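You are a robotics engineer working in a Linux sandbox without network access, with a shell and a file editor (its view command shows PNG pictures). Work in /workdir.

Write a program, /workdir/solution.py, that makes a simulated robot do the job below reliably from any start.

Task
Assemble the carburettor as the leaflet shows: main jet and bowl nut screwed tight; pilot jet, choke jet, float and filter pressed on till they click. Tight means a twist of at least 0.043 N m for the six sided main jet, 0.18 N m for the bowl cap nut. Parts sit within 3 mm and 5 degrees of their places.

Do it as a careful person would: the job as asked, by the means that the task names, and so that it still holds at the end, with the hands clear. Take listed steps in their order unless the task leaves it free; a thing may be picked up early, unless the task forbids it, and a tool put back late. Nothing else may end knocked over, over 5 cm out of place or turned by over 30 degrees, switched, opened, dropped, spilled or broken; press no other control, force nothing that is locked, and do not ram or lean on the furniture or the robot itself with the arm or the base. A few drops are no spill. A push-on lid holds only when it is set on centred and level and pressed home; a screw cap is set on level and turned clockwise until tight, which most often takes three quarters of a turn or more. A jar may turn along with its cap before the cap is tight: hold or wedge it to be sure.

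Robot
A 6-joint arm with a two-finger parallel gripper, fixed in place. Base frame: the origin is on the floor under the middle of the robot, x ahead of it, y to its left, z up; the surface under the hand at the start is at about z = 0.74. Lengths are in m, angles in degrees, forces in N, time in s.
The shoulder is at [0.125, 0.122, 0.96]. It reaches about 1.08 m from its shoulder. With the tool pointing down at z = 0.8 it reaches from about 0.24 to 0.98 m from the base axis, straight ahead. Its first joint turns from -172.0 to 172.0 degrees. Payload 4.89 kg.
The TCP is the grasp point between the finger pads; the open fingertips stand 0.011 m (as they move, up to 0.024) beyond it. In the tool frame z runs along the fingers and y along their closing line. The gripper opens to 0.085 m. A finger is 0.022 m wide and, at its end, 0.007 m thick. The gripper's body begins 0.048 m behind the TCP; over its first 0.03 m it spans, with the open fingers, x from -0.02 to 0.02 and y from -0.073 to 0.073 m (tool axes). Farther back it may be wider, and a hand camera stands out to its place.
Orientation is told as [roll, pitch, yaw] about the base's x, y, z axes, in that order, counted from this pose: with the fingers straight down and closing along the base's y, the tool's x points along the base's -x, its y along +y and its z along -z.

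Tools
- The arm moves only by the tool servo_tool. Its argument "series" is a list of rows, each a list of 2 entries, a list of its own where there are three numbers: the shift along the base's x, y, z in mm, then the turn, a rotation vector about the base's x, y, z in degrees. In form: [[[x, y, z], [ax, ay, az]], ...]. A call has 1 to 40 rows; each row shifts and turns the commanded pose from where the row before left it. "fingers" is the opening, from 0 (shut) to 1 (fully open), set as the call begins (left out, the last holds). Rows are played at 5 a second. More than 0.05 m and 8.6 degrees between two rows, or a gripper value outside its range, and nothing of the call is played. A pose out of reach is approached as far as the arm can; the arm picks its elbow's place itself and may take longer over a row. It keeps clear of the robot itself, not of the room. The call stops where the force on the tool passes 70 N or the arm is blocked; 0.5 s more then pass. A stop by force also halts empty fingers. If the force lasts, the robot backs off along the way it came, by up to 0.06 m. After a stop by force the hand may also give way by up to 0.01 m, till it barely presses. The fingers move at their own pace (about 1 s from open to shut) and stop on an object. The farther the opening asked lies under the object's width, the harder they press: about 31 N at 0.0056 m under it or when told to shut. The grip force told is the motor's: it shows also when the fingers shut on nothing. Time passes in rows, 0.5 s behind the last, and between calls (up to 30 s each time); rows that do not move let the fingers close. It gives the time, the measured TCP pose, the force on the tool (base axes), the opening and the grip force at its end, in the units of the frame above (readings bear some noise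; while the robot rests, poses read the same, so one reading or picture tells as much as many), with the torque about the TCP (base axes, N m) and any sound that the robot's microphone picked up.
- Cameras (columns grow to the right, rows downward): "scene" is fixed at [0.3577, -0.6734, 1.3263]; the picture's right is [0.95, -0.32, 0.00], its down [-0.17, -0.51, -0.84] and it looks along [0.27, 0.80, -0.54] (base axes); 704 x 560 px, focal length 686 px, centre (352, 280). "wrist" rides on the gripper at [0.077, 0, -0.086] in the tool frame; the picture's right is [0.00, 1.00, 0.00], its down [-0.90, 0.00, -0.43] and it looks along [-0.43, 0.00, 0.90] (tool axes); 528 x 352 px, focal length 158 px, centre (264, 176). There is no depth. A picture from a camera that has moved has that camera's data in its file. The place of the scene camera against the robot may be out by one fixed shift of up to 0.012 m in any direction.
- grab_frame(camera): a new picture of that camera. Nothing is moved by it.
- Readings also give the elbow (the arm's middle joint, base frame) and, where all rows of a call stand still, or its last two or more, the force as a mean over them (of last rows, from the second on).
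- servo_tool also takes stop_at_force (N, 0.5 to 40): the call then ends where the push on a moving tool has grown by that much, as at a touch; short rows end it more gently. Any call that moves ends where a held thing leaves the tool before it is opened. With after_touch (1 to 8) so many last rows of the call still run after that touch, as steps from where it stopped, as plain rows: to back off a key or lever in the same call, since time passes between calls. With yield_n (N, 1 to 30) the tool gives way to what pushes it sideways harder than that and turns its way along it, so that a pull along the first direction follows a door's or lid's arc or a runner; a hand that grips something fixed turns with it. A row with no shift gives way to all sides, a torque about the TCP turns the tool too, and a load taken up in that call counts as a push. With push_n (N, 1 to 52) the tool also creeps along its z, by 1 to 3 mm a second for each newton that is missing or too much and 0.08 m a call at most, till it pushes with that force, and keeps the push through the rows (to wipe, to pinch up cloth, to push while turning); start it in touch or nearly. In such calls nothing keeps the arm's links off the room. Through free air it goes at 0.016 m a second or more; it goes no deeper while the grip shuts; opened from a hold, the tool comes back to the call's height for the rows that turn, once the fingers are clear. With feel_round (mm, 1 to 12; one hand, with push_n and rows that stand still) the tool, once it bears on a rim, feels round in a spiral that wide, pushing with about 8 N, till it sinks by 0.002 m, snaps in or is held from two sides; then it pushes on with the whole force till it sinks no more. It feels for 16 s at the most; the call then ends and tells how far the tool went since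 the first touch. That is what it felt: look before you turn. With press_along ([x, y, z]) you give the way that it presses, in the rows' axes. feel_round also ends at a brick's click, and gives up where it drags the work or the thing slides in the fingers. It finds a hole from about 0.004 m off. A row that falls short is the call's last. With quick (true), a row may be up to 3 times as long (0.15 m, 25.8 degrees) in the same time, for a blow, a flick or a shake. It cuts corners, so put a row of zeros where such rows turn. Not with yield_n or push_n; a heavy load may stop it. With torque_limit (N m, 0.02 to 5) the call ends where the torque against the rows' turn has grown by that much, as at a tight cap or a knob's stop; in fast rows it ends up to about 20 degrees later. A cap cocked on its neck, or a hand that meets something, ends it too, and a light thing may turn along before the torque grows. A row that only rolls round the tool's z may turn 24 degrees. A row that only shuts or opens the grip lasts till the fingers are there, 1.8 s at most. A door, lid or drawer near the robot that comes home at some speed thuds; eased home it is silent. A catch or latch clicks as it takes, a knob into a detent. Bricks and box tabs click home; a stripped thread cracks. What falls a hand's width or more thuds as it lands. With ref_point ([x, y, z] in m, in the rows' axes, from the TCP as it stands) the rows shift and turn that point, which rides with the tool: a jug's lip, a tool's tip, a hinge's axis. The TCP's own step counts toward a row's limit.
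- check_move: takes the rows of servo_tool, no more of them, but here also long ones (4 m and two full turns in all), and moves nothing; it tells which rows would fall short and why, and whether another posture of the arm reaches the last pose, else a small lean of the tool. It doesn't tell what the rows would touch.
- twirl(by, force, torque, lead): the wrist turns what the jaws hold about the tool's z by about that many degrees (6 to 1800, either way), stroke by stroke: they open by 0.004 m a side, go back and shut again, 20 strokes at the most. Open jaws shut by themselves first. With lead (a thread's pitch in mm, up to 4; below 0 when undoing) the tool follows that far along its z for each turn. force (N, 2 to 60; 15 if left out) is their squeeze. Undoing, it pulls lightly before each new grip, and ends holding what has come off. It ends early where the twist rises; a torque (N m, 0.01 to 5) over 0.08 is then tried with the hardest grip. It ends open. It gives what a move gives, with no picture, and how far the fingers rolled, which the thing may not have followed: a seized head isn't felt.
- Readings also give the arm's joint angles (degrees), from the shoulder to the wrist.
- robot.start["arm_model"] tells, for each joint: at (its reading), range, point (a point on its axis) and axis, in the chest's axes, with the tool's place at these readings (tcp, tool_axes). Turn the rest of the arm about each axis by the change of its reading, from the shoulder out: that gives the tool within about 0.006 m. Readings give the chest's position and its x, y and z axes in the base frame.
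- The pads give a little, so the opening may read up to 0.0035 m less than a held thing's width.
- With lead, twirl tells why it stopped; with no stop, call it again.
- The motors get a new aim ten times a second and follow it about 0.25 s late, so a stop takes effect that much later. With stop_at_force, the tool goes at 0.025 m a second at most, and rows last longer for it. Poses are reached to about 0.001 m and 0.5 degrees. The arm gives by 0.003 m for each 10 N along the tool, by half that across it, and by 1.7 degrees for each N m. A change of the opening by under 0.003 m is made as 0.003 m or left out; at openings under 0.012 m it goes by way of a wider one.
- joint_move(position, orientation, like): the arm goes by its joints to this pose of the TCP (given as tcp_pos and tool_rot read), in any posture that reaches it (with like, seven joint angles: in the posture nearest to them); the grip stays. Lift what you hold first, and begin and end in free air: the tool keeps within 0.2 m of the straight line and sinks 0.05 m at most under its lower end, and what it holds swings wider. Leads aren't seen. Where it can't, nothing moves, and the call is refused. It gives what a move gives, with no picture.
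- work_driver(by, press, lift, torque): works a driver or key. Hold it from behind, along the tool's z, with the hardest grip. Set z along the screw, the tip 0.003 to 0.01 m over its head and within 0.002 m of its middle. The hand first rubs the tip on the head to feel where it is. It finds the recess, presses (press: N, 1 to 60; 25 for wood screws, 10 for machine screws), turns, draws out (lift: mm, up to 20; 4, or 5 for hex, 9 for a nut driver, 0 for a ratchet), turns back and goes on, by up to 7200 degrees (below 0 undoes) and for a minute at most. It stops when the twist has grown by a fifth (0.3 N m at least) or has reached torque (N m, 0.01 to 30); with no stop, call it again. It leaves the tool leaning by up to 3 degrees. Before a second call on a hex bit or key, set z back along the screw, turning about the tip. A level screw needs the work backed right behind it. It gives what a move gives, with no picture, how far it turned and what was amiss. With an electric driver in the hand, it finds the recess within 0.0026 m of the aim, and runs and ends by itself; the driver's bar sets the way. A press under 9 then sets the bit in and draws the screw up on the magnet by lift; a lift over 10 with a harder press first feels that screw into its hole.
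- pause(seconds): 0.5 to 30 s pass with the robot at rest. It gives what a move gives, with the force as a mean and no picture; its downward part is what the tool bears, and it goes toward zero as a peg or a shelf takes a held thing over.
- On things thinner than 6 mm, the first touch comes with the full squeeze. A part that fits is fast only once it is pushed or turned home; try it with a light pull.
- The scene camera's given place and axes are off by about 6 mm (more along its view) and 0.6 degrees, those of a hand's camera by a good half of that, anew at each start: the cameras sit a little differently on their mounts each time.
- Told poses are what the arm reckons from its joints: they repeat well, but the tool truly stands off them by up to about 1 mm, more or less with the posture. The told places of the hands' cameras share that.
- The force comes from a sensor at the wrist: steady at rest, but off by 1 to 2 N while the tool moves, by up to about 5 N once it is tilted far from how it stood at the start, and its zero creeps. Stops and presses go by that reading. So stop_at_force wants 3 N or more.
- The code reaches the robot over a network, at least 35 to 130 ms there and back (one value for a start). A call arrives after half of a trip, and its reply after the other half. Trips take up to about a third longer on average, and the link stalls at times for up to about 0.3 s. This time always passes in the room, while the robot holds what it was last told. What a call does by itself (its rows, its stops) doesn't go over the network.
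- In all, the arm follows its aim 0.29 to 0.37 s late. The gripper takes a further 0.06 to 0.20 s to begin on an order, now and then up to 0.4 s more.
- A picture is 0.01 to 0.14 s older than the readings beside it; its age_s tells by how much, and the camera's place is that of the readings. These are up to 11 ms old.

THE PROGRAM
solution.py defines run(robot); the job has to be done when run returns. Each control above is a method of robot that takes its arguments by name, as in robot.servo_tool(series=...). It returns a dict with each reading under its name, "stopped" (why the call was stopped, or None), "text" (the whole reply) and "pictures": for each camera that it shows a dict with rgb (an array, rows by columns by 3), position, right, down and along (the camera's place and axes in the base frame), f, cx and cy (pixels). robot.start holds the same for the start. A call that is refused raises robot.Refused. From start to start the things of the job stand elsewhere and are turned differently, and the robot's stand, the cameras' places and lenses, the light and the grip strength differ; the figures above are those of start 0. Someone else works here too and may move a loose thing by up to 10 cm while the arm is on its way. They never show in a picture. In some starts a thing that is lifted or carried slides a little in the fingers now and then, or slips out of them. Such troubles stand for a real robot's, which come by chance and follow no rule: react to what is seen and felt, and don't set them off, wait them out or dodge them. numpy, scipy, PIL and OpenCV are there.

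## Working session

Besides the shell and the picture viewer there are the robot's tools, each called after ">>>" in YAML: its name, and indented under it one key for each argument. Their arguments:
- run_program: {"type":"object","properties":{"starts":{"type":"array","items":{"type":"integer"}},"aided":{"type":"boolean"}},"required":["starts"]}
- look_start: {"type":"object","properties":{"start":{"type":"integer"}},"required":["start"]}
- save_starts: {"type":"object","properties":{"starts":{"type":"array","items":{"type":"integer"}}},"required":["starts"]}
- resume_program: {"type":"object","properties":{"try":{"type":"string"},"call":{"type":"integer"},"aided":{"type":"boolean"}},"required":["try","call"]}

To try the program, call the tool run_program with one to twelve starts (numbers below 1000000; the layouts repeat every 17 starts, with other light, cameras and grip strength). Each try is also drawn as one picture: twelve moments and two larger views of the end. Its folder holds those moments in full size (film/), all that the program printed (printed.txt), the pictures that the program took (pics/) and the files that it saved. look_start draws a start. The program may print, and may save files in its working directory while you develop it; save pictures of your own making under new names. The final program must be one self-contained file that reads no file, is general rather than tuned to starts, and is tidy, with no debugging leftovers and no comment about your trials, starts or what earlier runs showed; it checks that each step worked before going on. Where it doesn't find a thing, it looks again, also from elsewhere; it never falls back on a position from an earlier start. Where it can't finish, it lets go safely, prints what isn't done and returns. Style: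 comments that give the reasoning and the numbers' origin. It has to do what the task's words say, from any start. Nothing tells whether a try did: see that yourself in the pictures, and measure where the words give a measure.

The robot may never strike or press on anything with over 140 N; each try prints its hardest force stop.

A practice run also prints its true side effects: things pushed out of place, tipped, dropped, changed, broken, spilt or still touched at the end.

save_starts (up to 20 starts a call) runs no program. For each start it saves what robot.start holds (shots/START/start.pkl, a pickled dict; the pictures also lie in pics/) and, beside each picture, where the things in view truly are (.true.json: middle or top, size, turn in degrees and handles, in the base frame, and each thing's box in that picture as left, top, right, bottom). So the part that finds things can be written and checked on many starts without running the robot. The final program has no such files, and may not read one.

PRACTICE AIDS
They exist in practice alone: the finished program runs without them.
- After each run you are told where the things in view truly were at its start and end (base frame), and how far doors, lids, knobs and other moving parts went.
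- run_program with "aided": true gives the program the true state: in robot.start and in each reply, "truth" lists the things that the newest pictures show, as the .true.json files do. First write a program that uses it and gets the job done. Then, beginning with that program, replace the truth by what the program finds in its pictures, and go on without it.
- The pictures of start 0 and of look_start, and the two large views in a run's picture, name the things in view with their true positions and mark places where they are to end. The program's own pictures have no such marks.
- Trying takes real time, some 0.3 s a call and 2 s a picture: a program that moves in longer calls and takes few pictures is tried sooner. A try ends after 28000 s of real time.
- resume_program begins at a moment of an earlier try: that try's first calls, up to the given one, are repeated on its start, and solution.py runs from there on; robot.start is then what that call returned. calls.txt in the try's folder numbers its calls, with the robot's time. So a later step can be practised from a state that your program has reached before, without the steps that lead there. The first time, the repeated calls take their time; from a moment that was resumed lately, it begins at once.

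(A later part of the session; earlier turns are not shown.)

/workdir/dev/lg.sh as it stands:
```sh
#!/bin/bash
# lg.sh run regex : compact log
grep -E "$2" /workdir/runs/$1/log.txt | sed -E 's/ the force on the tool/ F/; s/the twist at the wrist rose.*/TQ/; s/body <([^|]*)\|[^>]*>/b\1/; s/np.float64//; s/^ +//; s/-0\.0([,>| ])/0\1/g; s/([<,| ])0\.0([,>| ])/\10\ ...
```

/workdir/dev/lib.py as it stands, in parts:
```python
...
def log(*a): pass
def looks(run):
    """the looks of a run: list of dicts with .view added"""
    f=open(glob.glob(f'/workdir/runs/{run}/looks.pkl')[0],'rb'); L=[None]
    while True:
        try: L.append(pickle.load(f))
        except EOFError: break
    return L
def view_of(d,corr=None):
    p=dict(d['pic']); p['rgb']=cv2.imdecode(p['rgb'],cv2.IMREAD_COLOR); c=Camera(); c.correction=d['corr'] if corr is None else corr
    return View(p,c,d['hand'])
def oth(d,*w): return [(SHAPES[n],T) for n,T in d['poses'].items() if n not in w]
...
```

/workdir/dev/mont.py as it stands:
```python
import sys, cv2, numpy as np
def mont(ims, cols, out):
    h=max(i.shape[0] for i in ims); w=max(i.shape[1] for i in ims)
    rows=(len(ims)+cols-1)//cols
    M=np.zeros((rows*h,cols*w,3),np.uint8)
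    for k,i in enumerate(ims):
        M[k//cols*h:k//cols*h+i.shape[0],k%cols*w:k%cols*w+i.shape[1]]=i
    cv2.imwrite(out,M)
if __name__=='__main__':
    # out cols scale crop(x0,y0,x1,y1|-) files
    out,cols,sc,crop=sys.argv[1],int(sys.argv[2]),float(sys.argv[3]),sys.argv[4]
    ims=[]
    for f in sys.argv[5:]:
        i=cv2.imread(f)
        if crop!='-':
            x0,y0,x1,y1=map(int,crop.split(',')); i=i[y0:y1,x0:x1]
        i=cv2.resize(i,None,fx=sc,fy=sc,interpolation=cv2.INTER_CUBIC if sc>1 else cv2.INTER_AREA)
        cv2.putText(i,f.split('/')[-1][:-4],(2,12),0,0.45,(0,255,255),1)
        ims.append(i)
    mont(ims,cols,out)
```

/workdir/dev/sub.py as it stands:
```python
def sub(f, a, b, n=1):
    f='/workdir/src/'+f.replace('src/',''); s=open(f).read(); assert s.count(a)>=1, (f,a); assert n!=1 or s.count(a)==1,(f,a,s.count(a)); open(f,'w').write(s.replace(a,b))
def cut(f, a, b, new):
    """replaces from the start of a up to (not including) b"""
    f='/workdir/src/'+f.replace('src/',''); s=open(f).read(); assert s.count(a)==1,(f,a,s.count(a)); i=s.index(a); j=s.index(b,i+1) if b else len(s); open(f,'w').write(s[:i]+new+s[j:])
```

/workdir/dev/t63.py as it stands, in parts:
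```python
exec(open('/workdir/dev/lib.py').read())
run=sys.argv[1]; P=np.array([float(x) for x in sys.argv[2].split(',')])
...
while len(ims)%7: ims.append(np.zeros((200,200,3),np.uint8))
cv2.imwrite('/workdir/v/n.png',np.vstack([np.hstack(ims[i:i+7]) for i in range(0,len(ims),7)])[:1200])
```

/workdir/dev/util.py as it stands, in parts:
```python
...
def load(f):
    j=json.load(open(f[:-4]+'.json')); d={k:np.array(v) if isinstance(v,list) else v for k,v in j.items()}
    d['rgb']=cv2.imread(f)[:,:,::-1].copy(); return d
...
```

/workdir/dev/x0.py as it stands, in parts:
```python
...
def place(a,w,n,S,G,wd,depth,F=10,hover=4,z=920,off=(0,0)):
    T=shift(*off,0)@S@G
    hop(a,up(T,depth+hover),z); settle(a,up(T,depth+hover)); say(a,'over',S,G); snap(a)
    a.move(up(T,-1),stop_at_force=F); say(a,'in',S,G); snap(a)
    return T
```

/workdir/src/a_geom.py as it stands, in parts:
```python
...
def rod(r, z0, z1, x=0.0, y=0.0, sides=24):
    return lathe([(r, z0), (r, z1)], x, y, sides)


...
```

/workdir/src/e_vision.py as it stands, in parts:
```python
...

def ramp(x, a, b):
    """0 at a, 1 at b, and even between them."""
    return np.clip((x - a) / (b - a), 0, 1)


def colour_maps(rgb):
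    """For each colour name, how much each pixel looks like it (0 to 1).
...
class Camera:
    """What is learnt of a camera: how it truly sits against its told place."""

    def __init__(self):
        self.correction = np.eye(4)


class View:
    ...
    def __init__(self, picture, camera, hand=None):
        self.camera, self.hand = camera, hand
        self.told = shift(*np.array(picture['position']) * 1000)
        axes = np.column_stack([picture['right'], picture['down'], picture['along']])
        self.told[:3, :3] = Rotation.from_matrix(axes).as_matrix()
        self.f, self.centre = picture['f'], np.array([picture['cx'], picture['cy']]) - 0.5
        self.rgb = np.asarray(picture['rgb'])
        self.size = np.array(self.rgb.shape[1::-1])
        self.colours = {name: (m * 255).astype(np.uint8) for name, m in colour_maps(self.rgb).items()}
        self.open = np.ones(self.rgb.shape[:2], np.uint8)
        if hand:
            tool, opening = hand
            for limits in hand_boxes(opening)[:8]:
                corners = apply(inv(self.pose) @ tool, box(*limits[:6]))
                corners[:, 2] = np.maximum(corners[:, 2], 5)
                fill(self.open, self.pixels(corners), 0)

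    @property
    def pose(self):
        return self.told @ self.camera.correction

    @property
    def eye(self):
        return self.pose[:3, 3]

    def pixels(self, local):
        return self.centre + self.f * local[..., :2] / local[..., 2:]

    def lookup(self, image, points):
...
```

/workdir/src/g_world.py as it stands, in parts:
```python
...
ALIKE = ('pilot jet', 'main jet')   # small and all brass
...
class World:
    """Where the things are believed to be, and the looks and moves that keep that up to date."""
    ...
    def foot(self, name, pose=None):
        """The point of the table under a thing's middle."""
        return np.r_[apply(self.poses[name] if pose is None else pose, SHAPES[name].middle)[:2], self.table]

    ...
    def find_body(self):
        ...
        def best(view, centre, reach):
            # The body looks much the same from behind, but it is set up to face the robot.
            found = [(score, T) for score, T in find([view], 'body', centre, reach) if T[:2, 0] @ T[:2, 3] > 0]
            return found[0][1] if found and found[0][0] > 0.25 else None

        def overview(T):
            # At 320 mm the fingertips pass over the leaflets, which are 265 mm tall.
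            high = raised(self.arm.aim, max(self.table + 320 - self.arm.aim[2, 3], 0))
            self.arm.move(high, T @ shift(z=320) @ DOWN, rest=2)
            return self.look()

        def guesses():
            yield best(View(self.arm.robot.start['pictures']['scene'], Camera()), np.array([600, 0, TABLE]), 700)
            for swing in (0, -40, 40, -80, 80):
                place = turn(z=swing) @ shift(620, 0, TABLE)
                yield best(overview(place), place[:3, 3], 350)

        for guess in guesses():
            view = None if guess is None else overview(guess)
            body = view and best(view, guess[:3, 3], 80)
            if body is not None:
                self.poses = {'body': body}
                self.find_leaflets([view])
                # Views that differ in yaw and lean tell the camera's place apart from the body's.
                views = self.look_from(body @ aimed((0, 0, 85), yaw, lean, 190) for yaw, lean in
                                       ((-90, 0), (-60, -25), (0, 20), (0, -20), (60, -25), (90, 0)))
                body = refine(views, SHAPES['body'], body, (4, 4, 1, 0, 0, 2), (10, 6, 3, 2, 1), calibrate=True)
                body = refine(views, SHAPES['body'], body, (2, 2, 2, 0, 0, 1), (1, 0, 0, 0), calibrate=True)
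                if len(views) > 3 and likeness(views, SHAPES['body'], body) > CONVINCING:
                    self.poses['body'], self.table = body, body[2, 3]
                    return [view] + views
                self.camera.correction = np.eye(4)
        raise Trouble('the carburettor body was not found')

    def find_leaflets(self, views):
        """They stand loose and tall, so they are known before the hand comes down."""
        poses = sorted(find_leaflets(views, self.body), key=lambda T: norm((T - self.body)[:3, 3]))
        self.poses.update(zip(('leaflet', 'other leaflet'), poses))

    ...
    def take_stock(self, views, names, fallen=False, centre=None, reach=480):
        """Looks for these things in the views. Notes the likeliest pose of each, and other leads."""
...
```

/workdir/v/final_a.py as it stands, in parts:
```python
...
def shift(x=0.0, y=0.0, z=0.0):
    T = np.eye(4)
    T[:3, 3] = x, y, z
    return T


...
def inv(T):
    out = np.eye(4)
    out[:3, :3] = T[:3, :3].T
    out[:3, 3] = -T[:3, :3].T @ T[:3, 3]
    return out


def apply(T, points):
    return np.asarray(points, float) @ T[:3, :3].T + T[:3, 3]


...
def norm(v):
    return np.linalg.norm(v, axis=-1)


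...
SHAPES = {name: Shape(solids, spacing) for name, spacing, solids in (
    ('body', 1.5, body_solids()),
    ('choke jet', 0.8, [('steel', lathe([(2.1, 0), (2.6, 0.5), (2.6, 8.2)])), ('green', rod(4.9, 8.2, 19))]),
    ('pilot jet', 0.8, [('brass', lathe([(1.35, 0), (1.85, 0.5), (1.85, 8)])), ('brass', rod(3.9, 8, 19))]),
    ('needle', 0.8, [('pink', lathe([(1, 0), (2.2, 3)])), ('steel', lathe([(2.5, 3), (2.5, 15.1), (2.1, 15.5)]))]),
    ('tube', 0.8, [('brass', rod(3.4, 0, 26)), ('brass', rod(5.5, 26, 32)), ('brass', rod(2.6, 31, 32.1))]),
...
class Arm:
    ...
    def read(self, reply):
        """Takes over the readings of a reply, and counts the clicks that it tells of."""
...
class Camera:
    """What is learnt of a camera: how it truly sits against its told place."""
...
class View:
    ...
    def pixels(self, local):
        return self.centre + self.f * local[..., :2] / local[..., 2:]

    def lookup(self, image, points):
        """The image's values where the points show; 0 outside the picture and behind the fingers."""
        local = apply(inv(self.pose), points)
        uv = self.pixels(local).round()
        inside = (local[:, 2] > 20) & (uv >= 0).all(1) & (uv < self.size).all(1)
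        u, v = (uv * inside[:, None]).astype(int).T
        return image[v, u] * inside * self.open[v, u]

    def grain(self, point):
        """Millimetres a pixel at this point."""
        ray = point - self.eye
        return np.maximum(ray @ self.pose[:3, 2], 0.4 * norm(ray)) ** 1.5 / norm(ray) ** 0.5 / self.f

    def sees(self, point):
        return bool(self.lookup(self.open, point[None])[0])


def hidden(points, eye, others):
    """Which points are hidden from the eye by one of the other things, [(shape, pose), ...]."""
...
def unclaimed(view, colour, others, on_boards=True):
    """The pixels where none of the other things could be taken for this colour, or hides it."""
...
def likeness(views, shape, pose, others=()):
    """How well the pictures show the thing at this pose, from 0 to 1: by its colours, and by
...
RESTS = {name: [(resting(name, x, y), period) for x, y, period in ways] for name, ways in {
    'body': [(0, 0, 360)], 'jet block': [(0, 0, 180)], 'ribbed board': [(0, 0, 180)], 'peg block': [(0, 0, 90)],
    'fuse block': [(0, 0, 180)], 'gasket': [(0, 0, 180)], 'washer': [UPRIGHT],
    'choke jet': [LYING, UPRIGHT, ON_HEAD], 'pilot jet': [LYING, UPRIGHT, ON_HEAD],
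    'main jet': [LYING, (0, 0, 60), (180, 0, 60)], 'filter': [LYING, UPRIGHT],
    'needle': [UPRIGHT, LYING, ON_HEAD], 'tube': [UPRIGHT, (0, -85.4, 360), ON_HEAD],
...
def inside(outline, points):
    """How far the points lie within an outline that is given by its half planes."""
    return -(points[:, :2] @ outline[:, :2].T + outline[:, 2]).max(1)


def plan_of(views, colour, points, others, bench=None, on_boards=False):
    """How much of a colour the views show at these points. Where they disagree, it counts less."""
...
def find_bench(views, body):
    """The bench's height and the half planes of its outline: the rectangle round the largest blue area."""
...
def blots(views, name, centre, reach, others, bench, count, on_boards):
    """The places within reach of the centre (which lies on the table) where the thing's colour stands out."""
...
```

>>> run_program:
  starts: [1010,177,194,211]
  aided: true

```text
start 1010: the program ran to its end; ended at 407 s after 192 calls; force stops 0; side effects: none; picture: runs/062_start1010/film.png
truly, at the start (base frame, m): emulsion tube middle [0.612, 0.033, 0.756], turned -22.0 degrees; bowl gasket middle [0.621, -0.232, 0.755], turned -109.0 degrees; drilled float bowl middle [0.764, -0.23, 0.756], turned 2.0 degrees; fibre washer middle [0.764, 0.066, 0.758], turned -64.0 degrees; pilot jet middle [0.82, 0.041, 0.744], turned 71.0 degrees; choke jet middle [0.601, -0.012, 0.745], turned -141.0 degrees; six sided main jet middle [0.841, 0.004, 0.744], turned 115.0 degrees; twin float middle [0.637, -0.136, 0.749], turned 45.0 degrees; bowl cap nut middle [0.59, -0.365, 0.751], turned -26.0 degrees; fuel filter middle [0.832, -0.1, 0.751], turned 141.0 degrees; jet block middle [0.722, 0.095, 0.748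], turned -64.0 degrees
truly, at the end (base frame, m): emulsion tube middle [0.612, 0.033, 0.756], turned -22.0 degrees; bowl gasket middle [0.621, -0.232, 0.755], turned -109.0 degrees; drilled float bowl middle [0.764, -0.23, 0.756], turned 2.0 degrees; fibre washer middle [0.764, 0.066, 0.758], turned -64.0 degrees; pilot jet middle [0.82, 0.041, 0.744], turned 71.0 degrees; choke jet middle [0.601, -0.012, 0.745], turned -141.0 degrees; six sided main jet middle [0.841, 0.004, 0.744], turned 115.0 degrees; twin float middle [0.637, -0.136, 0.749], turned 45.0 degrees; bowl cap nut middle [0.59, -0.365, 0.751], turned -26.0 degrees; fuel filter middle [0.832, -0.1, 0.751], turned 141.0 degrees; jet block middle [0.722, 0.095, 0.748], turned -64.0 degrees; carburettor leaflet middle [0.983, -0.014, 0.873], turned -91.0 degrees
lost
lost
Not fitted: choke jet, pilot jet, needle, tube, main jet, float, gasket, bowl, washer, nut, filter

start 177: the program ran to its end; ended at 125 s after 52 calls; force stops 0; side effects: none; picture: runs/062_start177/film.png
truly, at the start (base frame, m): emulsion tube middle [0.612, 0.034, 0.756], turned -22.0 degrees; bowl gasket middle [0.621, -0.232, 0.755], turned -109.0 degrees; drilled float bowl middle [0.764, -0.23, 0.756], turned 2.0 degrees; fibre washer middle [0.764, 0.066, 0.758], turned -64.0 degrees; pilot jet middle [0.82, 0.042, 0.744], turned 71.0 degrees; choke jet middle [0.601, -0.012, 0.745], turned -141.0 degrees; six sided main jet middle [0.841, 0.004, 0.744], turned 115.0 degrees; twin float middle [0.637, -0.136, 0.749], turned 45.0 degrees; bowl cap nut middle [0.59, -0.364, 0.751], turned -26.0 degrees; fuel filter middle [0.832, -0.099, 0.751], turned 141.0 degrees; ribbed board middle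 [0.621, -0.232, 0.747], turned -109.0 degrees
truly, at the end (base frame, m): emulsion tube middle [0.612, 0.034, 0.756], turned -22.0 degrees; bowl gasket middle [0.621, -0.232, 0.755], turned -109.0 degrees; drilled float bowl middle [0.764, -0.23, 0.756], turned 2.0 degrees; fibre washer middle [0.764, 0.066, 0.758], turned -64.0 degrees; pilot jet middle [0.82, 0.042, 0.744], turned 71.0 degrees; choke jet middle [0.601, -0.012, 0.745], turned -141.0 degrees; six sided main jet middle [0.841, 0.004, 0.744], turned 115.0 degrees; twin float middle [0.637, -0.136, 0.749], turned 45.0 degrees; fuel filter middle [0.832, -0.099, 0.751], turned 141.0 degrees; carburettor leaflet middle [0.983, -0.014, 0.873], turned -91.0 degrees; peg block middle [0.79, -0.36, 0.748], turned -90.0 degrees; ribbed board middle [0.621, -0.232, 0.747], turned -109.0 degrees; jet block middle [0.722, 0.096, 0.748], turned -64.0 degrees; fifteen amp fuse middle [0.757, -0.49, 0.759], turned -90.0 degrees; ten amp fuse middle [0.703, -0.49, 0.759], turned -90.0 degrees; twenty amp fuse middle [0.757, -0.52, 0.759], turned -90.0 degrees
found 120.2 [ 803.01603321 -142.44774975  740.49781423] TRUE -0.0,0.4,-0.2 tilt 0
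Not fitted: choke jet, pilot jet, needle, tube, main jet, float, gasket, bowl, washer, nut, filter

start 194: the program ran to its end; ended at 93 s after 35 calls; force stops 0; side effects: none; picture: runs/062_start194/film.png
truly, at the start (base frame, m): emulsion tube middle [0.612, 0.034, 0.756], turned -22.0 degrees; bowl gasket middle [0.621, -0.232, 0.755], turned -109.0 degrees; drilled float bowl middle [0.764, -0.23, 0.756], turned 2.0 degrees; fibre washer middle [0.764, 0.066, 0.758], turned -64.0 degrees; pilot jet middle [0.82, 0.042, 0.744], turned 71.0 degrees; choke jet middle [0.601, -0.012, 0.745], turned -141.0 degrees; twin float middle [0.637, -0.136, 0.749], turned 45.0 degrees; bowl cap nut middle [0.59, -0.364, 0.751], turned -26.0 degrees; fuel filter middle [0.832, -0.099, 0.751], turned 141.0 degrees; ribbed board middle [0.621, -0.232, 0.747], turned -109.0 degrees
truly, at the end (base frame, m): emulsion tube middle [0.612, 0.034, 0.756], turned -22.0 degrees; bowl gasket middle [0.621, -0.232, 0.755], turned -109.0 degrees; drilled float bowl middle [0.764, -0.23, 0.756], turned 2.0 degrees; fibre washer middle [0.764, 0.066, 0.758], turned -64.0 degrees; pilot jet middle [0.82, 0.042, 0.744], turned 71.0 degrees; choke jet middle [0.601, -0.012, 0.745], turned -141.0 degrees; six sided main jet middle [0.841, 0.004, 0.744], turned 115.0 degrees; twin float middle [0.637, -0.136, 0.749], turned 45.0 degrees; bowl cap nut middle [0.59, -0.364, 0.751], turned -26.0 degrees; fuel filter middle [0.832, -0.099, 0.751], turned 141.0 degrees; carburettor leaflet middle [0.983, -0.014, 0.873], turned -91.0 degrees; peg block middle [0.79, -0.36, 0.748], turned -90.0 degrees; ribbed board middle [0.621, -0.232, 0.747], turned -109.0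 degrees; jet block middle [0.722, 0.096, 0.748], turned -64.0 degrees; fifteen amp fuse middle [0.757, -0.49, 0.759], turned -90.0 degrees; ten amp fuse middle [0.703, -0.49, 0.759], turned -90.0 degrees
found 89.9 [ 803.4141056  -141.65701375  741.22772319] TRUE -0.4,-0.3,-1.0 tilt 0
Not fitted: choke jet, pilot jet, needle, tube, main jet, float, gasket, bowl, washer, nut, filter

start 211: the program ran to its end; ended at 92 s after 35 calls; force stops 0; side effects: none; picture: runs/062_start211/film.png
truly, at the start (base frame, m): emulsion tube middle [0.612, 0.034, 0.756], turned -22.0 degrees; bowl gasket middle [0.621, -0.232, 0.755], turned -109.0 degrees; drilled float bowl middle [0.764, -0.23, 0.756], turned 2.0 degrees; fibre washer middle [0.764, 0.066, 0.758], turned -64.0 degrees; pilot jet middle [0.82, 0.042, 0.744], turned 71.0 degrees; choke jet middle [0.601, -0.012, 0.745], turned -141.0 degrees; six sided main jet middle [0.841, 0.004, 0.744], turned 115.0 degrees; twin float middle [0.637, -0.136, 0.749], turned 45.0 degrees; bowl cap nut middle [0.59, -0.364, 0.751], turned -26.0 degrees; fuel filter middle [0.832, -0.099, 0.751], turned 141.0 degrees
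truly, at the end (base frame, m): emulsion tube middle [0.612, 0.034, 0.756], turned -22.0 degrees; bowl gasket middle [0.621, -0.232, 0.755], turned -109.0 degrees; drilled float bowl middle [0.764, -0.23, 0.756], turned 2.0 degrees; fibre washer middle [0.764, 0.066, 0.758], turned -64.0 degrees; pilot jet middle [0.82, 0.042, 0.744], turned 71.0 degrees; choke jet middle [0.601, -0.012, 0.745], turned -141.0 degrees; six sided main jet middle [0.841, 0.004, 0.744], turned 115.0 degrees; twin float middle [0.637, -0.136, 0.749], turned 45.0 degrees; fuel filter middle [0.832, -0.099, 0.751], turned 141.0 degrees; carburettor leaflet middle [0.983, -0.014, 0.873], turned -91.0 degrees; peg block middle [0.79, -0.36, 0.748], turned -90.0 degrees; ribbed board middle [0.621, -0.232, 0.747], turned -109.0 degrees; jet block middle [0.722, 0.096, 0.748], turned -64.0 degrees; fifteen amp fuse middle [0.757, -0.49, 0.759], turned -90.0 degrees; slotted block middle [0.73, -0.535, 0.748], turned -90.0 degrees
found 88.1 [ 803.4310347  -140.78619152  740.4017618 ] TRUE -0.4,-1.2,-0.2 tilt 0
Not fitted: choke jet, pilot jet, needle, tube, main jet, float, gasket, bowl, washer, nut, filter
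```

```bash
cd /workdir && for s in 1010 177 194 211; do dev/lg.sh 062_start$s 'see|FOUND' 120; grep -o "'needle'.*" runs/062_start$s/log.txt | head -1; done; cat > dev/t64.py <<'E'
exec(open('/workdir/dev/lib.py').read())
run=sys.argv[1]; L=looks(run); P=np.array([803,-142,748.])
d=L[-1]; corr=d['corr']; others=oth(d,'needle'); table=d['bench'][0]
V=[view_of(x,corr) for x in L[1:16]]
T=shift(803,-142,table)@RESTS['needle'][0][0]
print([b.round() for b in blots(V,'needle',d['poses']['body'][:3,3],480,others,d['bench'],10,False)])
ims=[]
for k,v in enumerate(V):
    if not v.sees(P): continue
    u=v.pixels(apply(inv(v.pose),P[None]))[0]; g=v.grain(P); r=int(20/g)
    lo=np.clip(u-r,0,None).astype(int); hi=np.minimum(u+r,v.size).astype(int)
    c=lambda a:cv2.resize(a[lo[1]:hi[1],lo[0]:hi[0]],(160,160),interpolation=cv2.INTER_NEAREST)
    G=lambda a:np.dstack([c(a)]*3)
    im=np.vstack([c(v.rgb[...,::-1]),G(v.colours['steel']),G(unclaimed(v,'steel',others,False)*255)]).copy()
    s=likeness([v],SHAPES['needle'],T,others)
    cv2.putText(im,'%d %.1f %s'%(k+1,g,s and round(s,2)),(2,12),0,0.45,(0,255,255),1); ims.append(im)
cv2.imwrite('/workdir/v/n.png',np.hstack(ims[:9]))
E
python3 dev/t64.py 062_start1010
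```

```text
128 p33   see needle [0.2, 0.18, 0.15, 0.14]
174 p43   see needle [0.24, 0.2, 0.17, 0.17]
220 p53   see needle [0.19, 0.12, 0.1, 0.07]
230 p55   see needle [0.21, 0.18, 0.18, 0.17]
262 p65   see needle [0.18, 0.18, 0.17, 0.17]
272 p67   see needle [0.25, 0.15, 0.12, 0.12]
315 p77   see needle [0.22, 0.2, 0.2, 0.18]
324 p79   see needle [0.18, 0.18, 0.17, 0.17]
337 p81   see needle [0.24, 0.23, 0.23, 0.22]
379 p91   see needle [0.17, 0.15, 0.13, 0.13]
389 p93   see needle [0.21, 0.19, 0.18, 0.16]
401 p95   see needle [0.2, 0.14, 0.11, 0.09]
120 p25   see needle [0.47, 0.23, 0.2, 0.17]
120 p25 FOUND 803.0,-142.4,740.5 TRUE 0,0.4,-0.2 tilt 0
'needle': [803.0, -143.0], 'ribbed board': [621.0, -231.0]} [array([ 802.63110573, -142.81599524,  740.49781423]), array([ 648.42973189, -187.06956675,  740.49781423])]
90 p17   see needle [0.46, 0.15, 0.15, 0.13]
90 p17 FOUND 803.4,-141.7,741.2 TRUE -0.4,-0.3,-1.0 tilt 0
'needle': [802.0, -142.0]} [array([ 802.47586931, -141.91729823,  741.22772319])]
88 p17   see needle [0.47, 0.16, 0.11, 0.1]
88 p17 FOUND 803.4,-140.8,740.4 TRUE -0.4,-1.2,-0.2 tilt 0
'needle': [803.0, -141.0]} [array([ 803.09226247, -141.24677159,  740.4017618 ])]
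[array([ 528., -486.,  751.]), array([ 528., -507.,  751.]), array([ 528., -470.,  751.]), array([ 528., -413.,  751.]), array([ 528., -423.,  751.]), array([ 528., -341.,  751.]), array([ 528., -381.,  751.]), array([ 528., -365.,  751.]), array([ 528., -438.,  751.]), array([ 528., -315.,  751.])]
```

View /workdir/v/n.png

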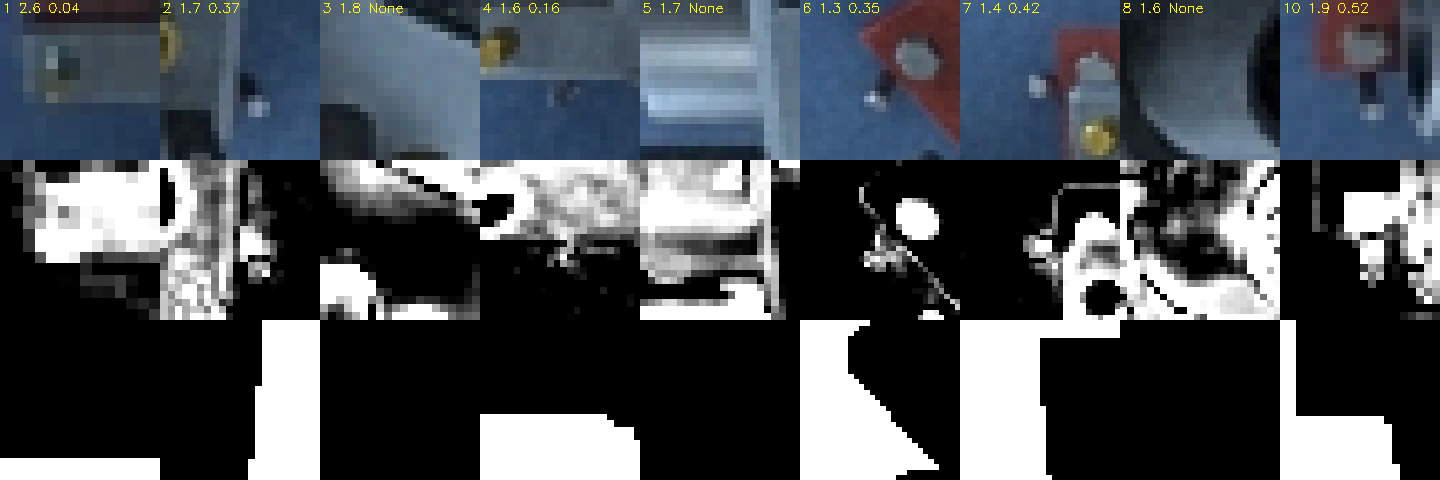

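```bash
cd /workdir && cat > dev/t65.py <<'E'
exec(open('/workdir/dev/lib.py').read())
ims=[]
for run in ['062_start1010','062_start194','056_start143']:
    L=looks(run); d=L[16]; print(d['bench'][1].round(2).tolist())
    V=[view_of(x,d['corr']) for x in L[1:16]]
    body=d['poses']['body']; x,y=np.mgrid[-300:300:2,-500:400:2]
    pts=apply(body,np.c_[x.ravel(),y.ravel(),np.zeros(x.size)])
    b=plan_of(V,'bench',pts,[(SHAPES['body'],body)]).reshape(x.shape)
    s=plan_of(V,'steel',pts+(0,0,10),oth(d,'needle'),d['bench']).reshape(x.shape)
    o=(np.abs(inside(d['bench'][1],pts))<1.2).reshape(x.shape)
    im=np.vstack([np.dstack([a*255]*3) for a in (b,np.minimum(2*s,1))]).astype(np.uint8); im[np.vstack([o,o])]=(0,0,255); ims.append(im)
cv2.imwrite('/workdir/v/n.png',np.hstack(ims))
E
python3 dev/t65.py; ls runs/*/looks.pkl | wc -l; ls runs/*/looks.pkl | cut -d/ -f2 | cut -c1-3 | uniq -c | tr '\n' ' '
```

```text
[[-1.0, -0.07, 478.75], [0.07, -1.0, -772.69], [-0.07, 1.0, -256.48], [1.0, 0.07, -1103.89]]
[[-1.0, -0.0, 529.99], [0.0, -1.0, -691.97], [-0.0, 1.0, -288.03], [1.0, 0.0, -1145.99]]
[[-1.0, -0.0, 530.63], [0.0, -1.0, -690.97], [-0.0, 1.0, -289.03], [1.0, 0.0, -1146.63]]
142
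      4 029       6 030       3 031       4 032       1 033       1 034       1 035       4 036      12 037      10 041       8 042       4 043       2 045       2 046       2 047      12 048       2 049       1 050       1 051      12 052       6 053      12 054       1 055      12 056      12 057       1 058       1 059       1 060       4 062 
```

View /workdir/v/n.png

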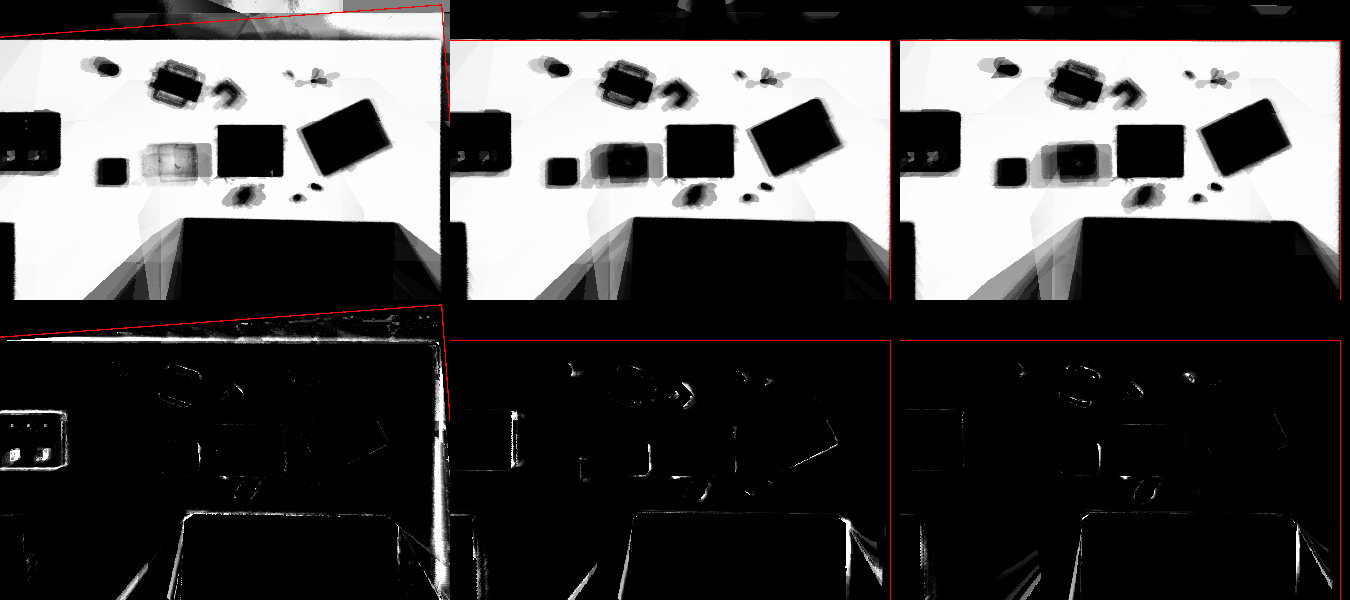

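```bash
cd /workdir && cat > dev/t66.py <<'E'
exec(open('/workdir/dev/lib.py').read())
import os
seen={}; 
for f in sorted(glob.glob('/workdir/runs/*/looks.pkl')):
    run=f.split('/')[-2]; s=int(run.split('start')[1])
    if s in seen: continue
    fh=open(f,'rb'); L=[]
    try:
        for k in range(26): L.append(pickle.load(fh))
    except EOFError: pass
    if len(L)<16 or 'time' in L[0] and L[0]['time']>30 or 'leaflet' in L[0]['poses']: continue
    n=next((k for k,d in enumerate(L) if k>=15 and d.get('bench') is not None and 'gasket' in d['poses']),None)
    if n is None: continue
    seen[s]=dict(run=run,views=L[:15],d=L[n],more=L[15:])
print(len(seen),sorted(seen))
os.makedirs('/tmp/sv',exist_ok=True)
for s,x in seen.items(): pickle.dump(x,open(f'/tmp/sv/{s}.pkl','wb'))
E
python3 dev/t66.py; cat > dev/t67.py <<'E'
exec(open('/workdir/dev/lib.py').read())
R=[]
def rgbs(V,pts,others):
    out=[]
    for v in V:
        ok=(v.lookup(v.open,pts)>0)&~hidden(pts,v.eye,others)
        out.append(np.stack([v.lookup(v.rgb[...,c],pts) for c in range(3)],1)[ok])
    return np.vstack(out).astype(float)
for f in sorted(glob.glob('/tmp/sv/*.pkl'),key=lambda f:int(f[8:-4])):
    x=pickle.load(open(f,'rb')); d=x['d']; V=[view_of(v,d['corr']) for v in x['views']]; B=d['poses']['body']
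    g=np.mgrid[-100:100:10,-200:200:10].reshape(2,-1).T
    be=rgbs(V[:7],apply(B,np.c_[g,np.zeros(len(g))]),oth(d))
    g=np.mgrid[0.05:0.6:0.03,-200:200:10].reshape(2,-1).T
    le=rgbs(V,apply(d['poses']['leaflet'],np.c_[g[:,0]*193-1,g[:,1],g[:,0]*265+1]),oth(d,'leaflet'))
    le=le[le.max(1)<250]; le=le[le.sum(1)>np.median(le.sum(1))]
    g=np.mgrid[-10:10:2,10:22:2].reshape(2,-1).T; g=np.vstack([g,-g])
    de=rgbs(V[:7],apply(B,np.c_[g,np.full(len(g),84.3)]),oth(d)); de=de[de.max(1)<250]
    c=lambda a:np.r_[np.median(np.log((a[:,[0,2]]+1)/(a[:,[1]]+1)),0),np.median(a[:,1])] if len(a) else np.zeros(3)
    R.append(np.r_[int(f[8:-4]),c(be),c(le),c(de),d['bench'][1][:,2].max()])
R=np.array(R); np.save('/tmp/cast.npy',R)
np.set_printoptions(precision=3)
print('start | bench r b G | leaflet r b G | deck r b G')
o=np.argsort(R[:,4]-R[:,5]); print(R[o[:8]]); print(R[o[-5:]]); print(np.median(R,0)); print(R.std(0)); print(np.corrcoef(R[:,[1,2,4,5,7,8]].T))
E
python3 dev/t67.py
```

```text
99 [0, 1, 2, 3, 4, 5, 6, 7, 9, 10, 13, 18, 19, 20, 21, 22, 23, 24, 25, 26, 27, 28, 29, 30, 31, 32, 33, 34, 35, 45, 47, 50, 63, 100, 101, 102, 103, 104, 105, 106, 107, 108, 109, 110, 111, 112, 113, 114, 115, 116, 117, 118, 120, 121, 122, 123, 124, 125, 126, 127, 128, 129, 130, 131, 132, 133, 134, 135, 136, 137, 138, 139, 140, 141, 142, 143, 144, 145, 146, 147, 148, 149, 150, 151, 152, 153, 154, 155, 156, 157, 158, 159, 160, 161, 162, 163, 194, 211, 1010]
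start | bench r b G | leaflet r b G | deck r b G
[[1010.      -0.401    0.36    78.      -0.085    0.041  150.5     -0.18     0.134   85.     478.749]
 [ 101.      -0.357    0.312   88.      -0.081    0.027  187.      -0.112    0.061  108.     480.597]
 [  21.      -0.333    0.304   90.      -0.069    0.027  196.      -0.107    0.07   109.     393.828]
 [ 105.      -0.309    0.362  105.5     -0.027    0.064  197.      -0.088    0.134  104.     480.809]
 [  45.      -0.333    0.295  132.      -0.072    0.014  219.      -0.1      0.072  157.     464.26 ]
 [   0.      -0.305    0.304  101.      -0.047    0.036  183.      -0.06     0.06   115.     479.949]
 [ 100.      -0.345    0.251   90.      -0.072   -0.006  160.      -0.118    0.016   96.     375.49 ]
 [ 126.      -0.308    0.325   89.      -0.032    0.034  171.      -0.08     0.088   91.     529.891]]
[[123.     -0.243   0.216  77.      0.03   -0.079 171.     -0.025  -0.019  77.5   430.026]
 [128.     -0.226   0.237  78.      0.056  -0.07  162.     -0.012   0.011  83.    479.708]
 [ 19.     -0.219   0.171  96.      0.033  -0.095 207.      0.     -0.066  87.    530.414]
 [110.     -0.24    0.23   85.      0.046  -0.083 179.     -0.031   0.01   90.    379.306]
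 [152.     -0.231   0.171  82.      0.041  -0.115 183.     -0.025  -0.054  84.    479.97 ]]
[116.     -0.277   0.25   97.      0.     -0.037 187.     -0.057   0.017 101.    478.845]
[107.17    0.041   0.038  20.981   0.03    0.033  22.657   0.04    0.036  22.798  52.79 ]
[[ 1.    -0.726  0.834 -0.427  0.966 -0.687]
 [-0.726  1.    -0.621  0.773 -0.676  0.972]
 [ 0.834 -0.621  1.    -0.681  0.752 -0.598]
 [-0.427  0.773 -0.681  1.    -0.313  0.754]
 [ 0.966 -0.676  0.752 -0.313  1.    -0.68 ]
 [-0.687  0.972 -0.598  0.754 -0.68   1.   ]]
```

```bash
cd /workdir && cp -r src v/src_a && cat > /tmp/e.py <<'E'
import sys; sys.path.insert(0,'/workdir/dev')
from sub import sub
sub('src/e_vision.py','''    """What is learnt of a camera: how it truly sits against its told place."""

    def __init__(self):
        self.correction = np.eye(4)
''','''    """What is learnt of a camera: how it truly sits against its told place, and what undoes its colour cast."""

    def __init__(self):
        self.correction, self.gains = np.eye(4), np.ones(3)

    def balance(self, views, body):
        """Sets the gains so that the bench round the body has its own colour. Medians pass over what lies on it."""
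        points = apply(body, np.vstack([rod(r, 0, 0, sides=60) for r in (90, 120, 150)]))
        seen = np.hstack([[view.lookup(channel, points) for channel in view.rgb.transpose(2, 0, 1)] for view in views])
        seen = seen[:, seen.min(0) > 0]
        self.gains = np.clip(BENCH_COLOUR / np.median(seen / seen[1], axis=1), 0.8, 1.25)
''')
sub('src/e_vision.py','''def ramp(x, a, b):''','''BENCH_COLOUR = np.array([0.76, 1, 1.28])   # red, green and blue, as a camera of middling cast shows them


def ramp(x, a, b):''')
sub('src/e_vision.py','''        self.colours = {name: (m * 255).astype(np.uint8) for name, m in colour_maps(self.rgb).items()}
''','')
sub('src/e_vision.py','''    @property
    def pose(self):
        return self.told @ self.camera.correction
''','''    @cached_property
    def colours(self):
        # A channel that has clipped stays clipped, lest glare take on a colour.
        balanced = np.where(self.rgb < 250, np.minimum(self.rgb * self.camera.gains, 255), self.rgb)
        return {name: (m * 255).astype(np.uint8) for name, m in colour_maps(balanced).items()}

    @property
    def pose(self):
        return self.told @ self.camera.correction
''')
E
python3 /tmp/e.py; sed -n 1,40p src/a_geom.py; grep -n "def rod" -A8 src/a_geom.py
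```

```text
"""Assembles the carburettor in the leaflet's order.

The wrist camera finds the body and the parts by fitting solid models to the colours and edges in its
pictures. Each part is found anew just before its turn, taken by a grasp that leaves the hand room both
where it lies and at its seat, offered to the seat under a light push, and pressed or screwed home.
A step counts as done only when its click is heard, its twist or height is felt, or the part is seen
in its place. After a mishap the part is looked for again and taken from wherever it is.
"""
from contextlib import suppress
from functools import cache
from itertools import islice, product
from typing import NamedTuple

import cv2
import numpy as np
from scipy import ndimage
from scipy.spatial import ConvexHull, cKDTree
from scipy.spatial.transform import Rotation


# ---------------------------------------------------------------------------
# Poses: 4 x 4 matrices in the base frame unless told otherwise; lengths in mm, angles in degrees.
# ---------------------------------------------------------------------------

def shift(x=0.0, y=0.0, z=0.0):
    T = np.eye(4)
    T[:3, 3] = x, y, z
    return T


def turn(x=0.0, y=0.0, z=0.0):
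    """Rotation by the rotation vector (x, y, z)."""
    T = np.eye(4)
    T[:3, :3] = Rotation.from_rotvec([x, y, z], degrees=True).as_matrix()
    return T


def twist(v):
    """Pose from six numbers: a shift and a rotation vector."""
    return shift(*v[:3]) @ turn(*v[3:6])
86:def rod(r, z0, z1, x=0.0, y=0.0, sides=24):
87-    return lathe([(r, z0), (r, z1)], x, y, sides)
88-
89-
90-def outline(hx, hy, r, steps=5):
91-    """Corners of a rectangle with half sides hx, hy and corner radius r."""
92-    a = np.linspace(0, np.pi / 2, steps)
93-    quarter = np.c_[hx - r + r * np.cos(a), hy - r + r * np.sin(a)]
94-    return np.vstack([quarter, quarter[::-1] * (-1, 1), -quarter, quarter[::-1] * (1, -1)])
```

```bash
cd /workdir && sed -i 's/^from functools import cache$/from functools import cache, cached_property/' src/a_geom.py && cat > dev/t68.py <<'E'
exec(open('/workdir/dev/lib.py').read())
R=np.load('/tmp/cast.npy'); out=[]
for row in R:
    x=pickle.load(open(f'/tmp/sv/{int(row[0])}.pkl','rb')); d=x['d']; V=[view_of(v,d['corr']) for v in x['views'][:7]]; B=d['poses']['body']
    o=[]
    for W in (V[:1],V):
        c=Camera(); c.balance(W,B); o+=list(np.log(c.gains[[0,2]])+row[7:9])+list(np.log(c.gains[[0,2]]))
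    out.append(o)
out=np.array(out); np.set_printoptions(precision=3)
print(out.mean(0),out.std(0),out.min(0),out.max(0),sep='\n')
E
python3 dev/t68.py
```

```text
[-0.048  0.016  0.007 -0.004 -0.056  0.023 -0.001  0.004]
[0.012 0.01  0.042 0.038 0.011 0.01  0.041 0.037]
[-0.076 -0.012 -0.093 -0.122 -0.08  -0.001 -0.093 -0.107]
[-0.016  0.041  0.131  0.088 -0.025  0.049  0.116  0.094]
```

```bash
cd /workdir && cat > /tmp/e.py <<'E'
import sys; sys.path.insert(0,'/workdir/dev')
from sub import sub
sub('src/e_vision.py','''    def balance(self, views, body):
        """Sets the gains so that the bench round the body has its own colour. Medians pass over what lies on it."""
        points = apply(body, np.vstack([rod(r, 0, 0, sides=60) for r in (90, 120, 150)]))
        seen = np.hstack([[view.lookup(channel, points) for channel in view.rgb.transpose(2, 0, 1)] for view in views])
        seen = seen[:, seen.min(0) > 0]
        self.gains = np.clip(BENCH_COLOUR / np.median(seen / seen[1], axis=1), 0.8, 1.25)
''','''    def balance(self, view, body):
        """Sets the gains so that the bench round the body has its own colour. Medians pass over what lies on it."""
        points = apply(body, np.vstack([rod(r, 0, 0, sides=60) for r in (90, 120, 150)]))
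        seen = np.array([view.lookup(channel, points) for channel in view.rgb.transpose(2, 0, 1)])
        seen = seen[:, seen.min(0) > 0]
        if seen.size:
            self.gains = np.clip(BENCH_COLOUR / np.median(seen / seen[1], axis=1), 0.8, 1.25)
''')
sub('src/g_world.py','''        for guess in guesses():
            view = None if guess is None else overview(guess)
            body = view and best(view, guess[:3, 3], 80)
            if body is not None:
''','''        for guess in (T for T in guesses() if T is not None):
            view = overview(guess)
            self.camera.balance(view, guess)
            body = best(view, guess[:3, 3], 80)
            if body is not None:
''')
sub('src/g_world.py','''                self.camera.correction = np.eye(4)
        raise''','''            self.camera = Camera()
        raise''')
E
python3 /tmp/e.py; cat > dev/t69.py <<'E'
# offline survey bench: t69.py TAG balance(0/1) starts...
exec(open('/workdir/dev/lib.py').read())
import os
cv2.setNumThreads(1)
tag,bal=sys.argv[1],int(sys.argv[2])
by_size = ('fuse block', 'jet block', 'bowl', 'peg block', 'gasket', 'float', 'filter', 'washer', 'nut', 'choke jet', 'tube', *ALIKE, 'needle')
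for s in sys.argv[3:]:
    t0=time.time(); x=pickle.load(open(f'/tmp/sv/{s}.pkl','rb')); d=x['d']
    w=World(None); w.camera.correction=d['corr']; B=d['poses']['body']; w.poses={'body':B}; w.table=B[2,3]
    V=[view_of(v) for v in x['views']]
    for v in V: v.camera=w.camera
    if bal: w.camera.balance(V[0],B)
    close,wide=V[:7],V[7:]
    w.find_leaflets(wide+close[:1]); w.bench=find_bench(wide+close[:1],B); w.first_views=wide+close
    rec={}; ow=World.weigh
    def weigh(name,found,others):
        r=ow(w,name,found,others); rec[name]=[(sc,apply(inv(B),w.foot(name,T))[:2]) for sc,T in r]; return r
    w.weigh=weigh
    w.take_stock(w.first_views,by_size)
    os.makedirs(f'/tmp/sb/{tag}',exist_ok=True)
    pickle.dump(dict(rec=rec,poses=w.poses,bench=w.bench,gains=w.camera.gains,t=time.time()-t0),open(f'/tmp/sb/{tag}/{s}.pkl','wb'))
E
export OMP_NUM_THREADS=1 OPENBLAS_NUM_THREADS=1; time (python3 dev/t69.py raw 0 1010 & python3 dev/t69.py bal 1 1010; wait); python3 - <<'E'
import pickle,numpy as np
for t in ('raw','bal'):
    d=pickle.load(open(f'/tmp/sb/{t}/1010.pkl','rb')); print(t,d['t'],d['gains'],d['bench'][1].round(2).tolist())
    for n,r in d['rec'].items(): print('  ',n,[(round(float(s),2),p.round().tolist()) for s,p in r[:3]])
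E
```

```text
raw 28.134331941604614 [1. 1. 1.] [[-1.0, -0.07, 478.75], [0.07, -1.0, -772.69], [-0.07, 1.0, -256.48], [1.0, 0.07, -1103.89]]
   fuse block [(0.31, [-21.0, -458.0]), (0.22, [-16.0, -453.0])]
   jet block [(0.66, [-28.0, 185.0]), (0.33, [-1.0, 176.0]), (0.09, [-149.0, -145.0])]
   bowl [(0.45, [14.0, -141.0]), (0.23, [7.0, 409.0]), (0.22, [-251.0, -297.0])]
   peg block [(0.48, [39.0, -270.0]), (0.2, [-118.0, -134.0]), (0.16, [-51.0, -409.0])]
   gasket [(0.65, [-129.0, -142.0]), (0.22, [-133.0, -145.0]), (0.19, [-136.0, -152.0])]
   float [(0.45, [-113.0, -46.0]), (0.21, [80.0, -12.0]), (0.21, [-109.0, -50.0])]
   filter [(0.54, [82.0, -10.0]), (0.28, [-160.0, -272.0]), (0.27, [-63.0, -490.0])]
   washer [(0.72, [15.0, 156.0]), (0.22, [16.0, 163.0]), (0.18, [-45.0, -408.0])]
   nut [(0.7, [-161.0, -275.0]), (0.65, [-161.0, -275.0]), (0.58, [-161.0, -274.0])]
   choke jet [(0.62, [-149.0, 78.0]), (0.46, [-142.0, 83.0]), (0.35, [-148.0, 83.0])]
   tube [(0.6, [-138.0, 124.0]), (0.19, [23.0, -464.0]), (0.18, [-73.0, -386.0])]
   pilot jet [(0.69, [71.0, 131.0]), (0.49, [70.0, 130.0]), (0.45, [94.0, 90.0])]
   main jet [(0.62, [91.0, 94.0]), (0.52, [93.0, 92.0]), (0.51, [70.0, 129.0])]
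   needle [(0.18, [-221.0, -258.0]), (0.18, [-221.0, -278.0]), (0.17, [-222.0, -384.0])]
bal 20.5886173248291 [1.14       1.         0.89725792] [[-1.0, -0.0, 529.95], [0.0, -1.0, -691.64], [-0.0, 1.0, -288.36], [1.0, 0.0, -1145.95]]
   fuse block [(0.47, [-21.0, -454.0]), (0.29, [-16.0, -453.0]), (0.12, [27.0, 14.0])]
   jet block [(0.75, [-28.0, 185.0]), (0.38, [-18.0, 210.0]), (0.13, [-125.0, -101.0])]
   bowl [(0.75, [14.0, -140.0]), (0.44, [18.0, -136.0]), (0.1, [-107.0, -65.0])]
   peg block [(0.65, [39.0, -270.0]), (0.33, [-123.0, -147.0])]
   gasket [(0.69, [-129.0, -142.0]), (0.22, [-133.0, -145.0]), (0.14, [-149.0, -147.0])]
   float [(0.51, [-113.0, -46.0]), (0.24, [-109.0, -50.0]), (0.22, [79.0, -12.0])]
   filter [(0.66, [82.0, -10.0]), (0.36, [87.0, -13.0]), (0.3, [-160.0, -272.0])]
   washer [(0.72, [15.0, 156.0]), (0.22, [16.0, 163.0])]
   nut [(0.73, [-161.0, -275.0]), (0.69, [-161.0, -275.0]), (0.61, [-161.0, -274.0])]
   choke jet [(0.68, [-149.0, 78.0]), (0.46, [-142.0, 83.0]), (0.36, [-148.0, 83.0])]
   tube [(0.68, [-138.0, 124.0]), (0.16, [67.0, 125.0]), (0.16, [82.0, 92.0])]
   pilot jet [(0.74, [71.0, 131.0]), (0.53, [70.0, 130.0]), (0.48, [92.0, 93.0])]
   main jet [(0.68, [91.0, 94.0]), (0.55, [70.0, 129.0]), (0.55, [92.0, 92.0])]
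   needle [(0.54, [53.0, -52.0]), (0.29, [50.0, -55.0]), (0.17, [17.0, -104.0])]
real	0m29.301s
user	0m49.480s
sys	0m1.086s
```

```bash
cd /workdir && export OMP_NUM_THREADS=1 OPENBLAS_NUM_THREADS=1; S=($(ls /tmp/sv | sed 's/.pkl//' | sort -n)); time (python3 dev/t69.py bal 1 ${S[@]:0:50} & python3 dev/t69.py bal 1 ${S[@]:50}; wait) 2>&1 | tail
```

```text
Still running in the background as job /tmp/bash_jobs.1000/2588acb1abaa (pid 16537).
```

```bash
cd /workdir; ls /tmp/sb/bal | wc -l; cat > dev/t70.py <<'E'
import pickle,glob,sys,numpy as np
tag=sys.argv[1]; D={int(f.split('/')[-1][:-4]):pickle.load(open(f,'rb')) for f in glob.glob(f'/tmp/sb/{tag}/*.pkl')}
ref={int(f.split('/')[-1][:-4]):pickle.load(open(f,'rb')) for f in glob.glob(f'/tmp/sb/bal/*.pkl')}
names=list(next(iter(D.values()))['rec'])
for n in names:
    rows=[]
    for s,d in D.items():
        P=np.array([e['rec'][n][0][1] for t,e in ref.items() if t%17==s%17 and e['rec'][n]]); 
        if not len(P): continue
        p=P[np.argmin([np.median(np.linalg.norm(P-q,axis=1)) for q in P])]
        tol=15 if 'block' in n else 6
        good=max([sc for sc,q in d['rec'][n] if np.linalg.norm(q-p)<tol],default=0); bad=max([sc for sc,q in d['rec'][n] if np.linalg.norm(q-p)>2*tol],default=0)
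        rows.append((s,good,bad))
    r=np.array(rows); o=np.argsort(r[:,1]-r[:,2])[:4]
    print('%-11s good min %.2f med %.2f | bad max %.2f med %.2f | worst'%(n,r[:,1].min(),np.median(r[:,1]),r[:,2].max(),np.median(r[:,2])),[(int(a),int(a)%17,round(float(b),2),round(float(c),2)) for a,b,c in r[o]])
print('skewed benches',[(s,d['bench'][1][0].round(2).tolist()) for s,d in D.items() if np.abs(d['bench'][1][:,:2]).min(1).max()>0.012])
E
python3 dev/t70.py bal
```

```text
99
fuse block  good min 0.00 med 0.47 | bad max 0.14 med 0.03 | worst [(26, 9, 0.0, 0.11), (136, 0, 0.0, 0.0), (20, 3, 0.22, 0.09), (106, 4, 0.29, 0.06)]
jet block   good min 0.52 med 0.68 | bad max 0.21 med 0.14 | worst [(135, 16, 0.52, 0.15), (33, 16, 0.53, 0.15), (152, 16, 0.53, 0.15), (115, 13, 0.52, 0.14)]
bowl        good min 0.54 med 0.66 | bad max 0.34 med 0.10 | worst [(133, 14, 0.69, 0.34), (26, 9, 0.63, 0.24), (50, 16, 0.57, 0.16), (107, 5, 0.7, 0.28)]
peg block   good min 0.48 med 0.65 | bad max 0.42 med 0.28 | worst [(139, 3, 0.48, 0.28), (20, 3, 0.48, 0.27), (115, 13, 0.66, 0.42), (26, 9, 0.53, 0.26)]
gasket      good min 0.00 med 0.65 | bad max 0.37 med 0.16 | worst [(26, 9, 0.0, 0.13), (100, 15, 0.45, 0.31), (153, 0, 0.39, 0.22), (136, 0, 0.38, 0.22)]
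float       good min 0.44 med 0.56 | bad max 0.25 med 0.18 | worst [(150, 14, 0.45, 0.21), (101, 16, 0.44, 0.19), (29, 12, 0.45, 0.19), (157, 4, 0.47, 0.21)]
filter      good min 0.45 med 0.63 | bad max 0.30 med 0.26 | worst [(18, 1, 0.47, 0.27), (20, 3, 0.45, 0.23), (146, 10, 0.51, 0.28), (10, 10, 0.47, 0.24)]
washer      good min 0.58 med 0.71 | bad max 0.25 med 0.00 | worst [(20, 3, 0.63, 0.25), (26, 9, 0.67, 0.19), (145, 9, 0.7, 0.21), (118, 16, 0.64, 0.14)]
nut         good min 0.54 med 0.69 | bad max 0.30 med 0.17 | worst [(20, 3, 0.55, 0.3), (136, 0, 0.61, 0.26), (151, 15, 0.54, 0.17), (124, 5, 0.55, 0.15)]
choke jet   good min 0.53 med 0.64 | bad max 0.26 med 0.00 | worst [(145, 9, 0.55, 0.24), (20, 3, 0.63, 0.26), (26, 9, 0.55, 0.18), (136, 0, 0.65, 0.23)]
tube        good min 0.46 med 0.64 | bad max 0.40 med 0.15 | worst [(136, 0, 0.56, 0.29), (148, 12, 0.49, 0.22), (63, 12, 0.47, 0.18), (131, 12, 0.46, 0.16)]
pilot jet   good min 0.52 med 0.63 | bad max 0.59 med 0.46 | worst [(124, 5, 0.57, 0.56), (5, 5, 0.61, 0.58), (101, 16, 0.55, 0.51), (125, 6, 0.61, 0.56)]
main jet    good min 0.50 med 0.63 | bad max 0.61 med 0.52 | worst [(127, 8, 0.5, 0.54), (132, 13, 0.51, 0.49), (194, 7, 0.56, 0.53), (25, 8, 0.52, 0.49)]
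needle      good min 0.00 med 0.54 | bad max 0.33 med 0.18 | worst [(26, 9, 0.0, 0.33), (150, 14, 0.0, 0.25), (128, 9, 0.0, 0.2), (127, 8, 0.0, 0.13)]
skewed benches [(13, [-0.71, -0.7, -487.01]), (149, [-0.71, 0.71, 430.78]), (30, [-0.71, 0.7, 430.91]), (115, [-0.7, 0.71, 428.64]), (132, [-0.71, -0.7, -487.1]), (47, [-0.71, 0.71, 429.91])]
```

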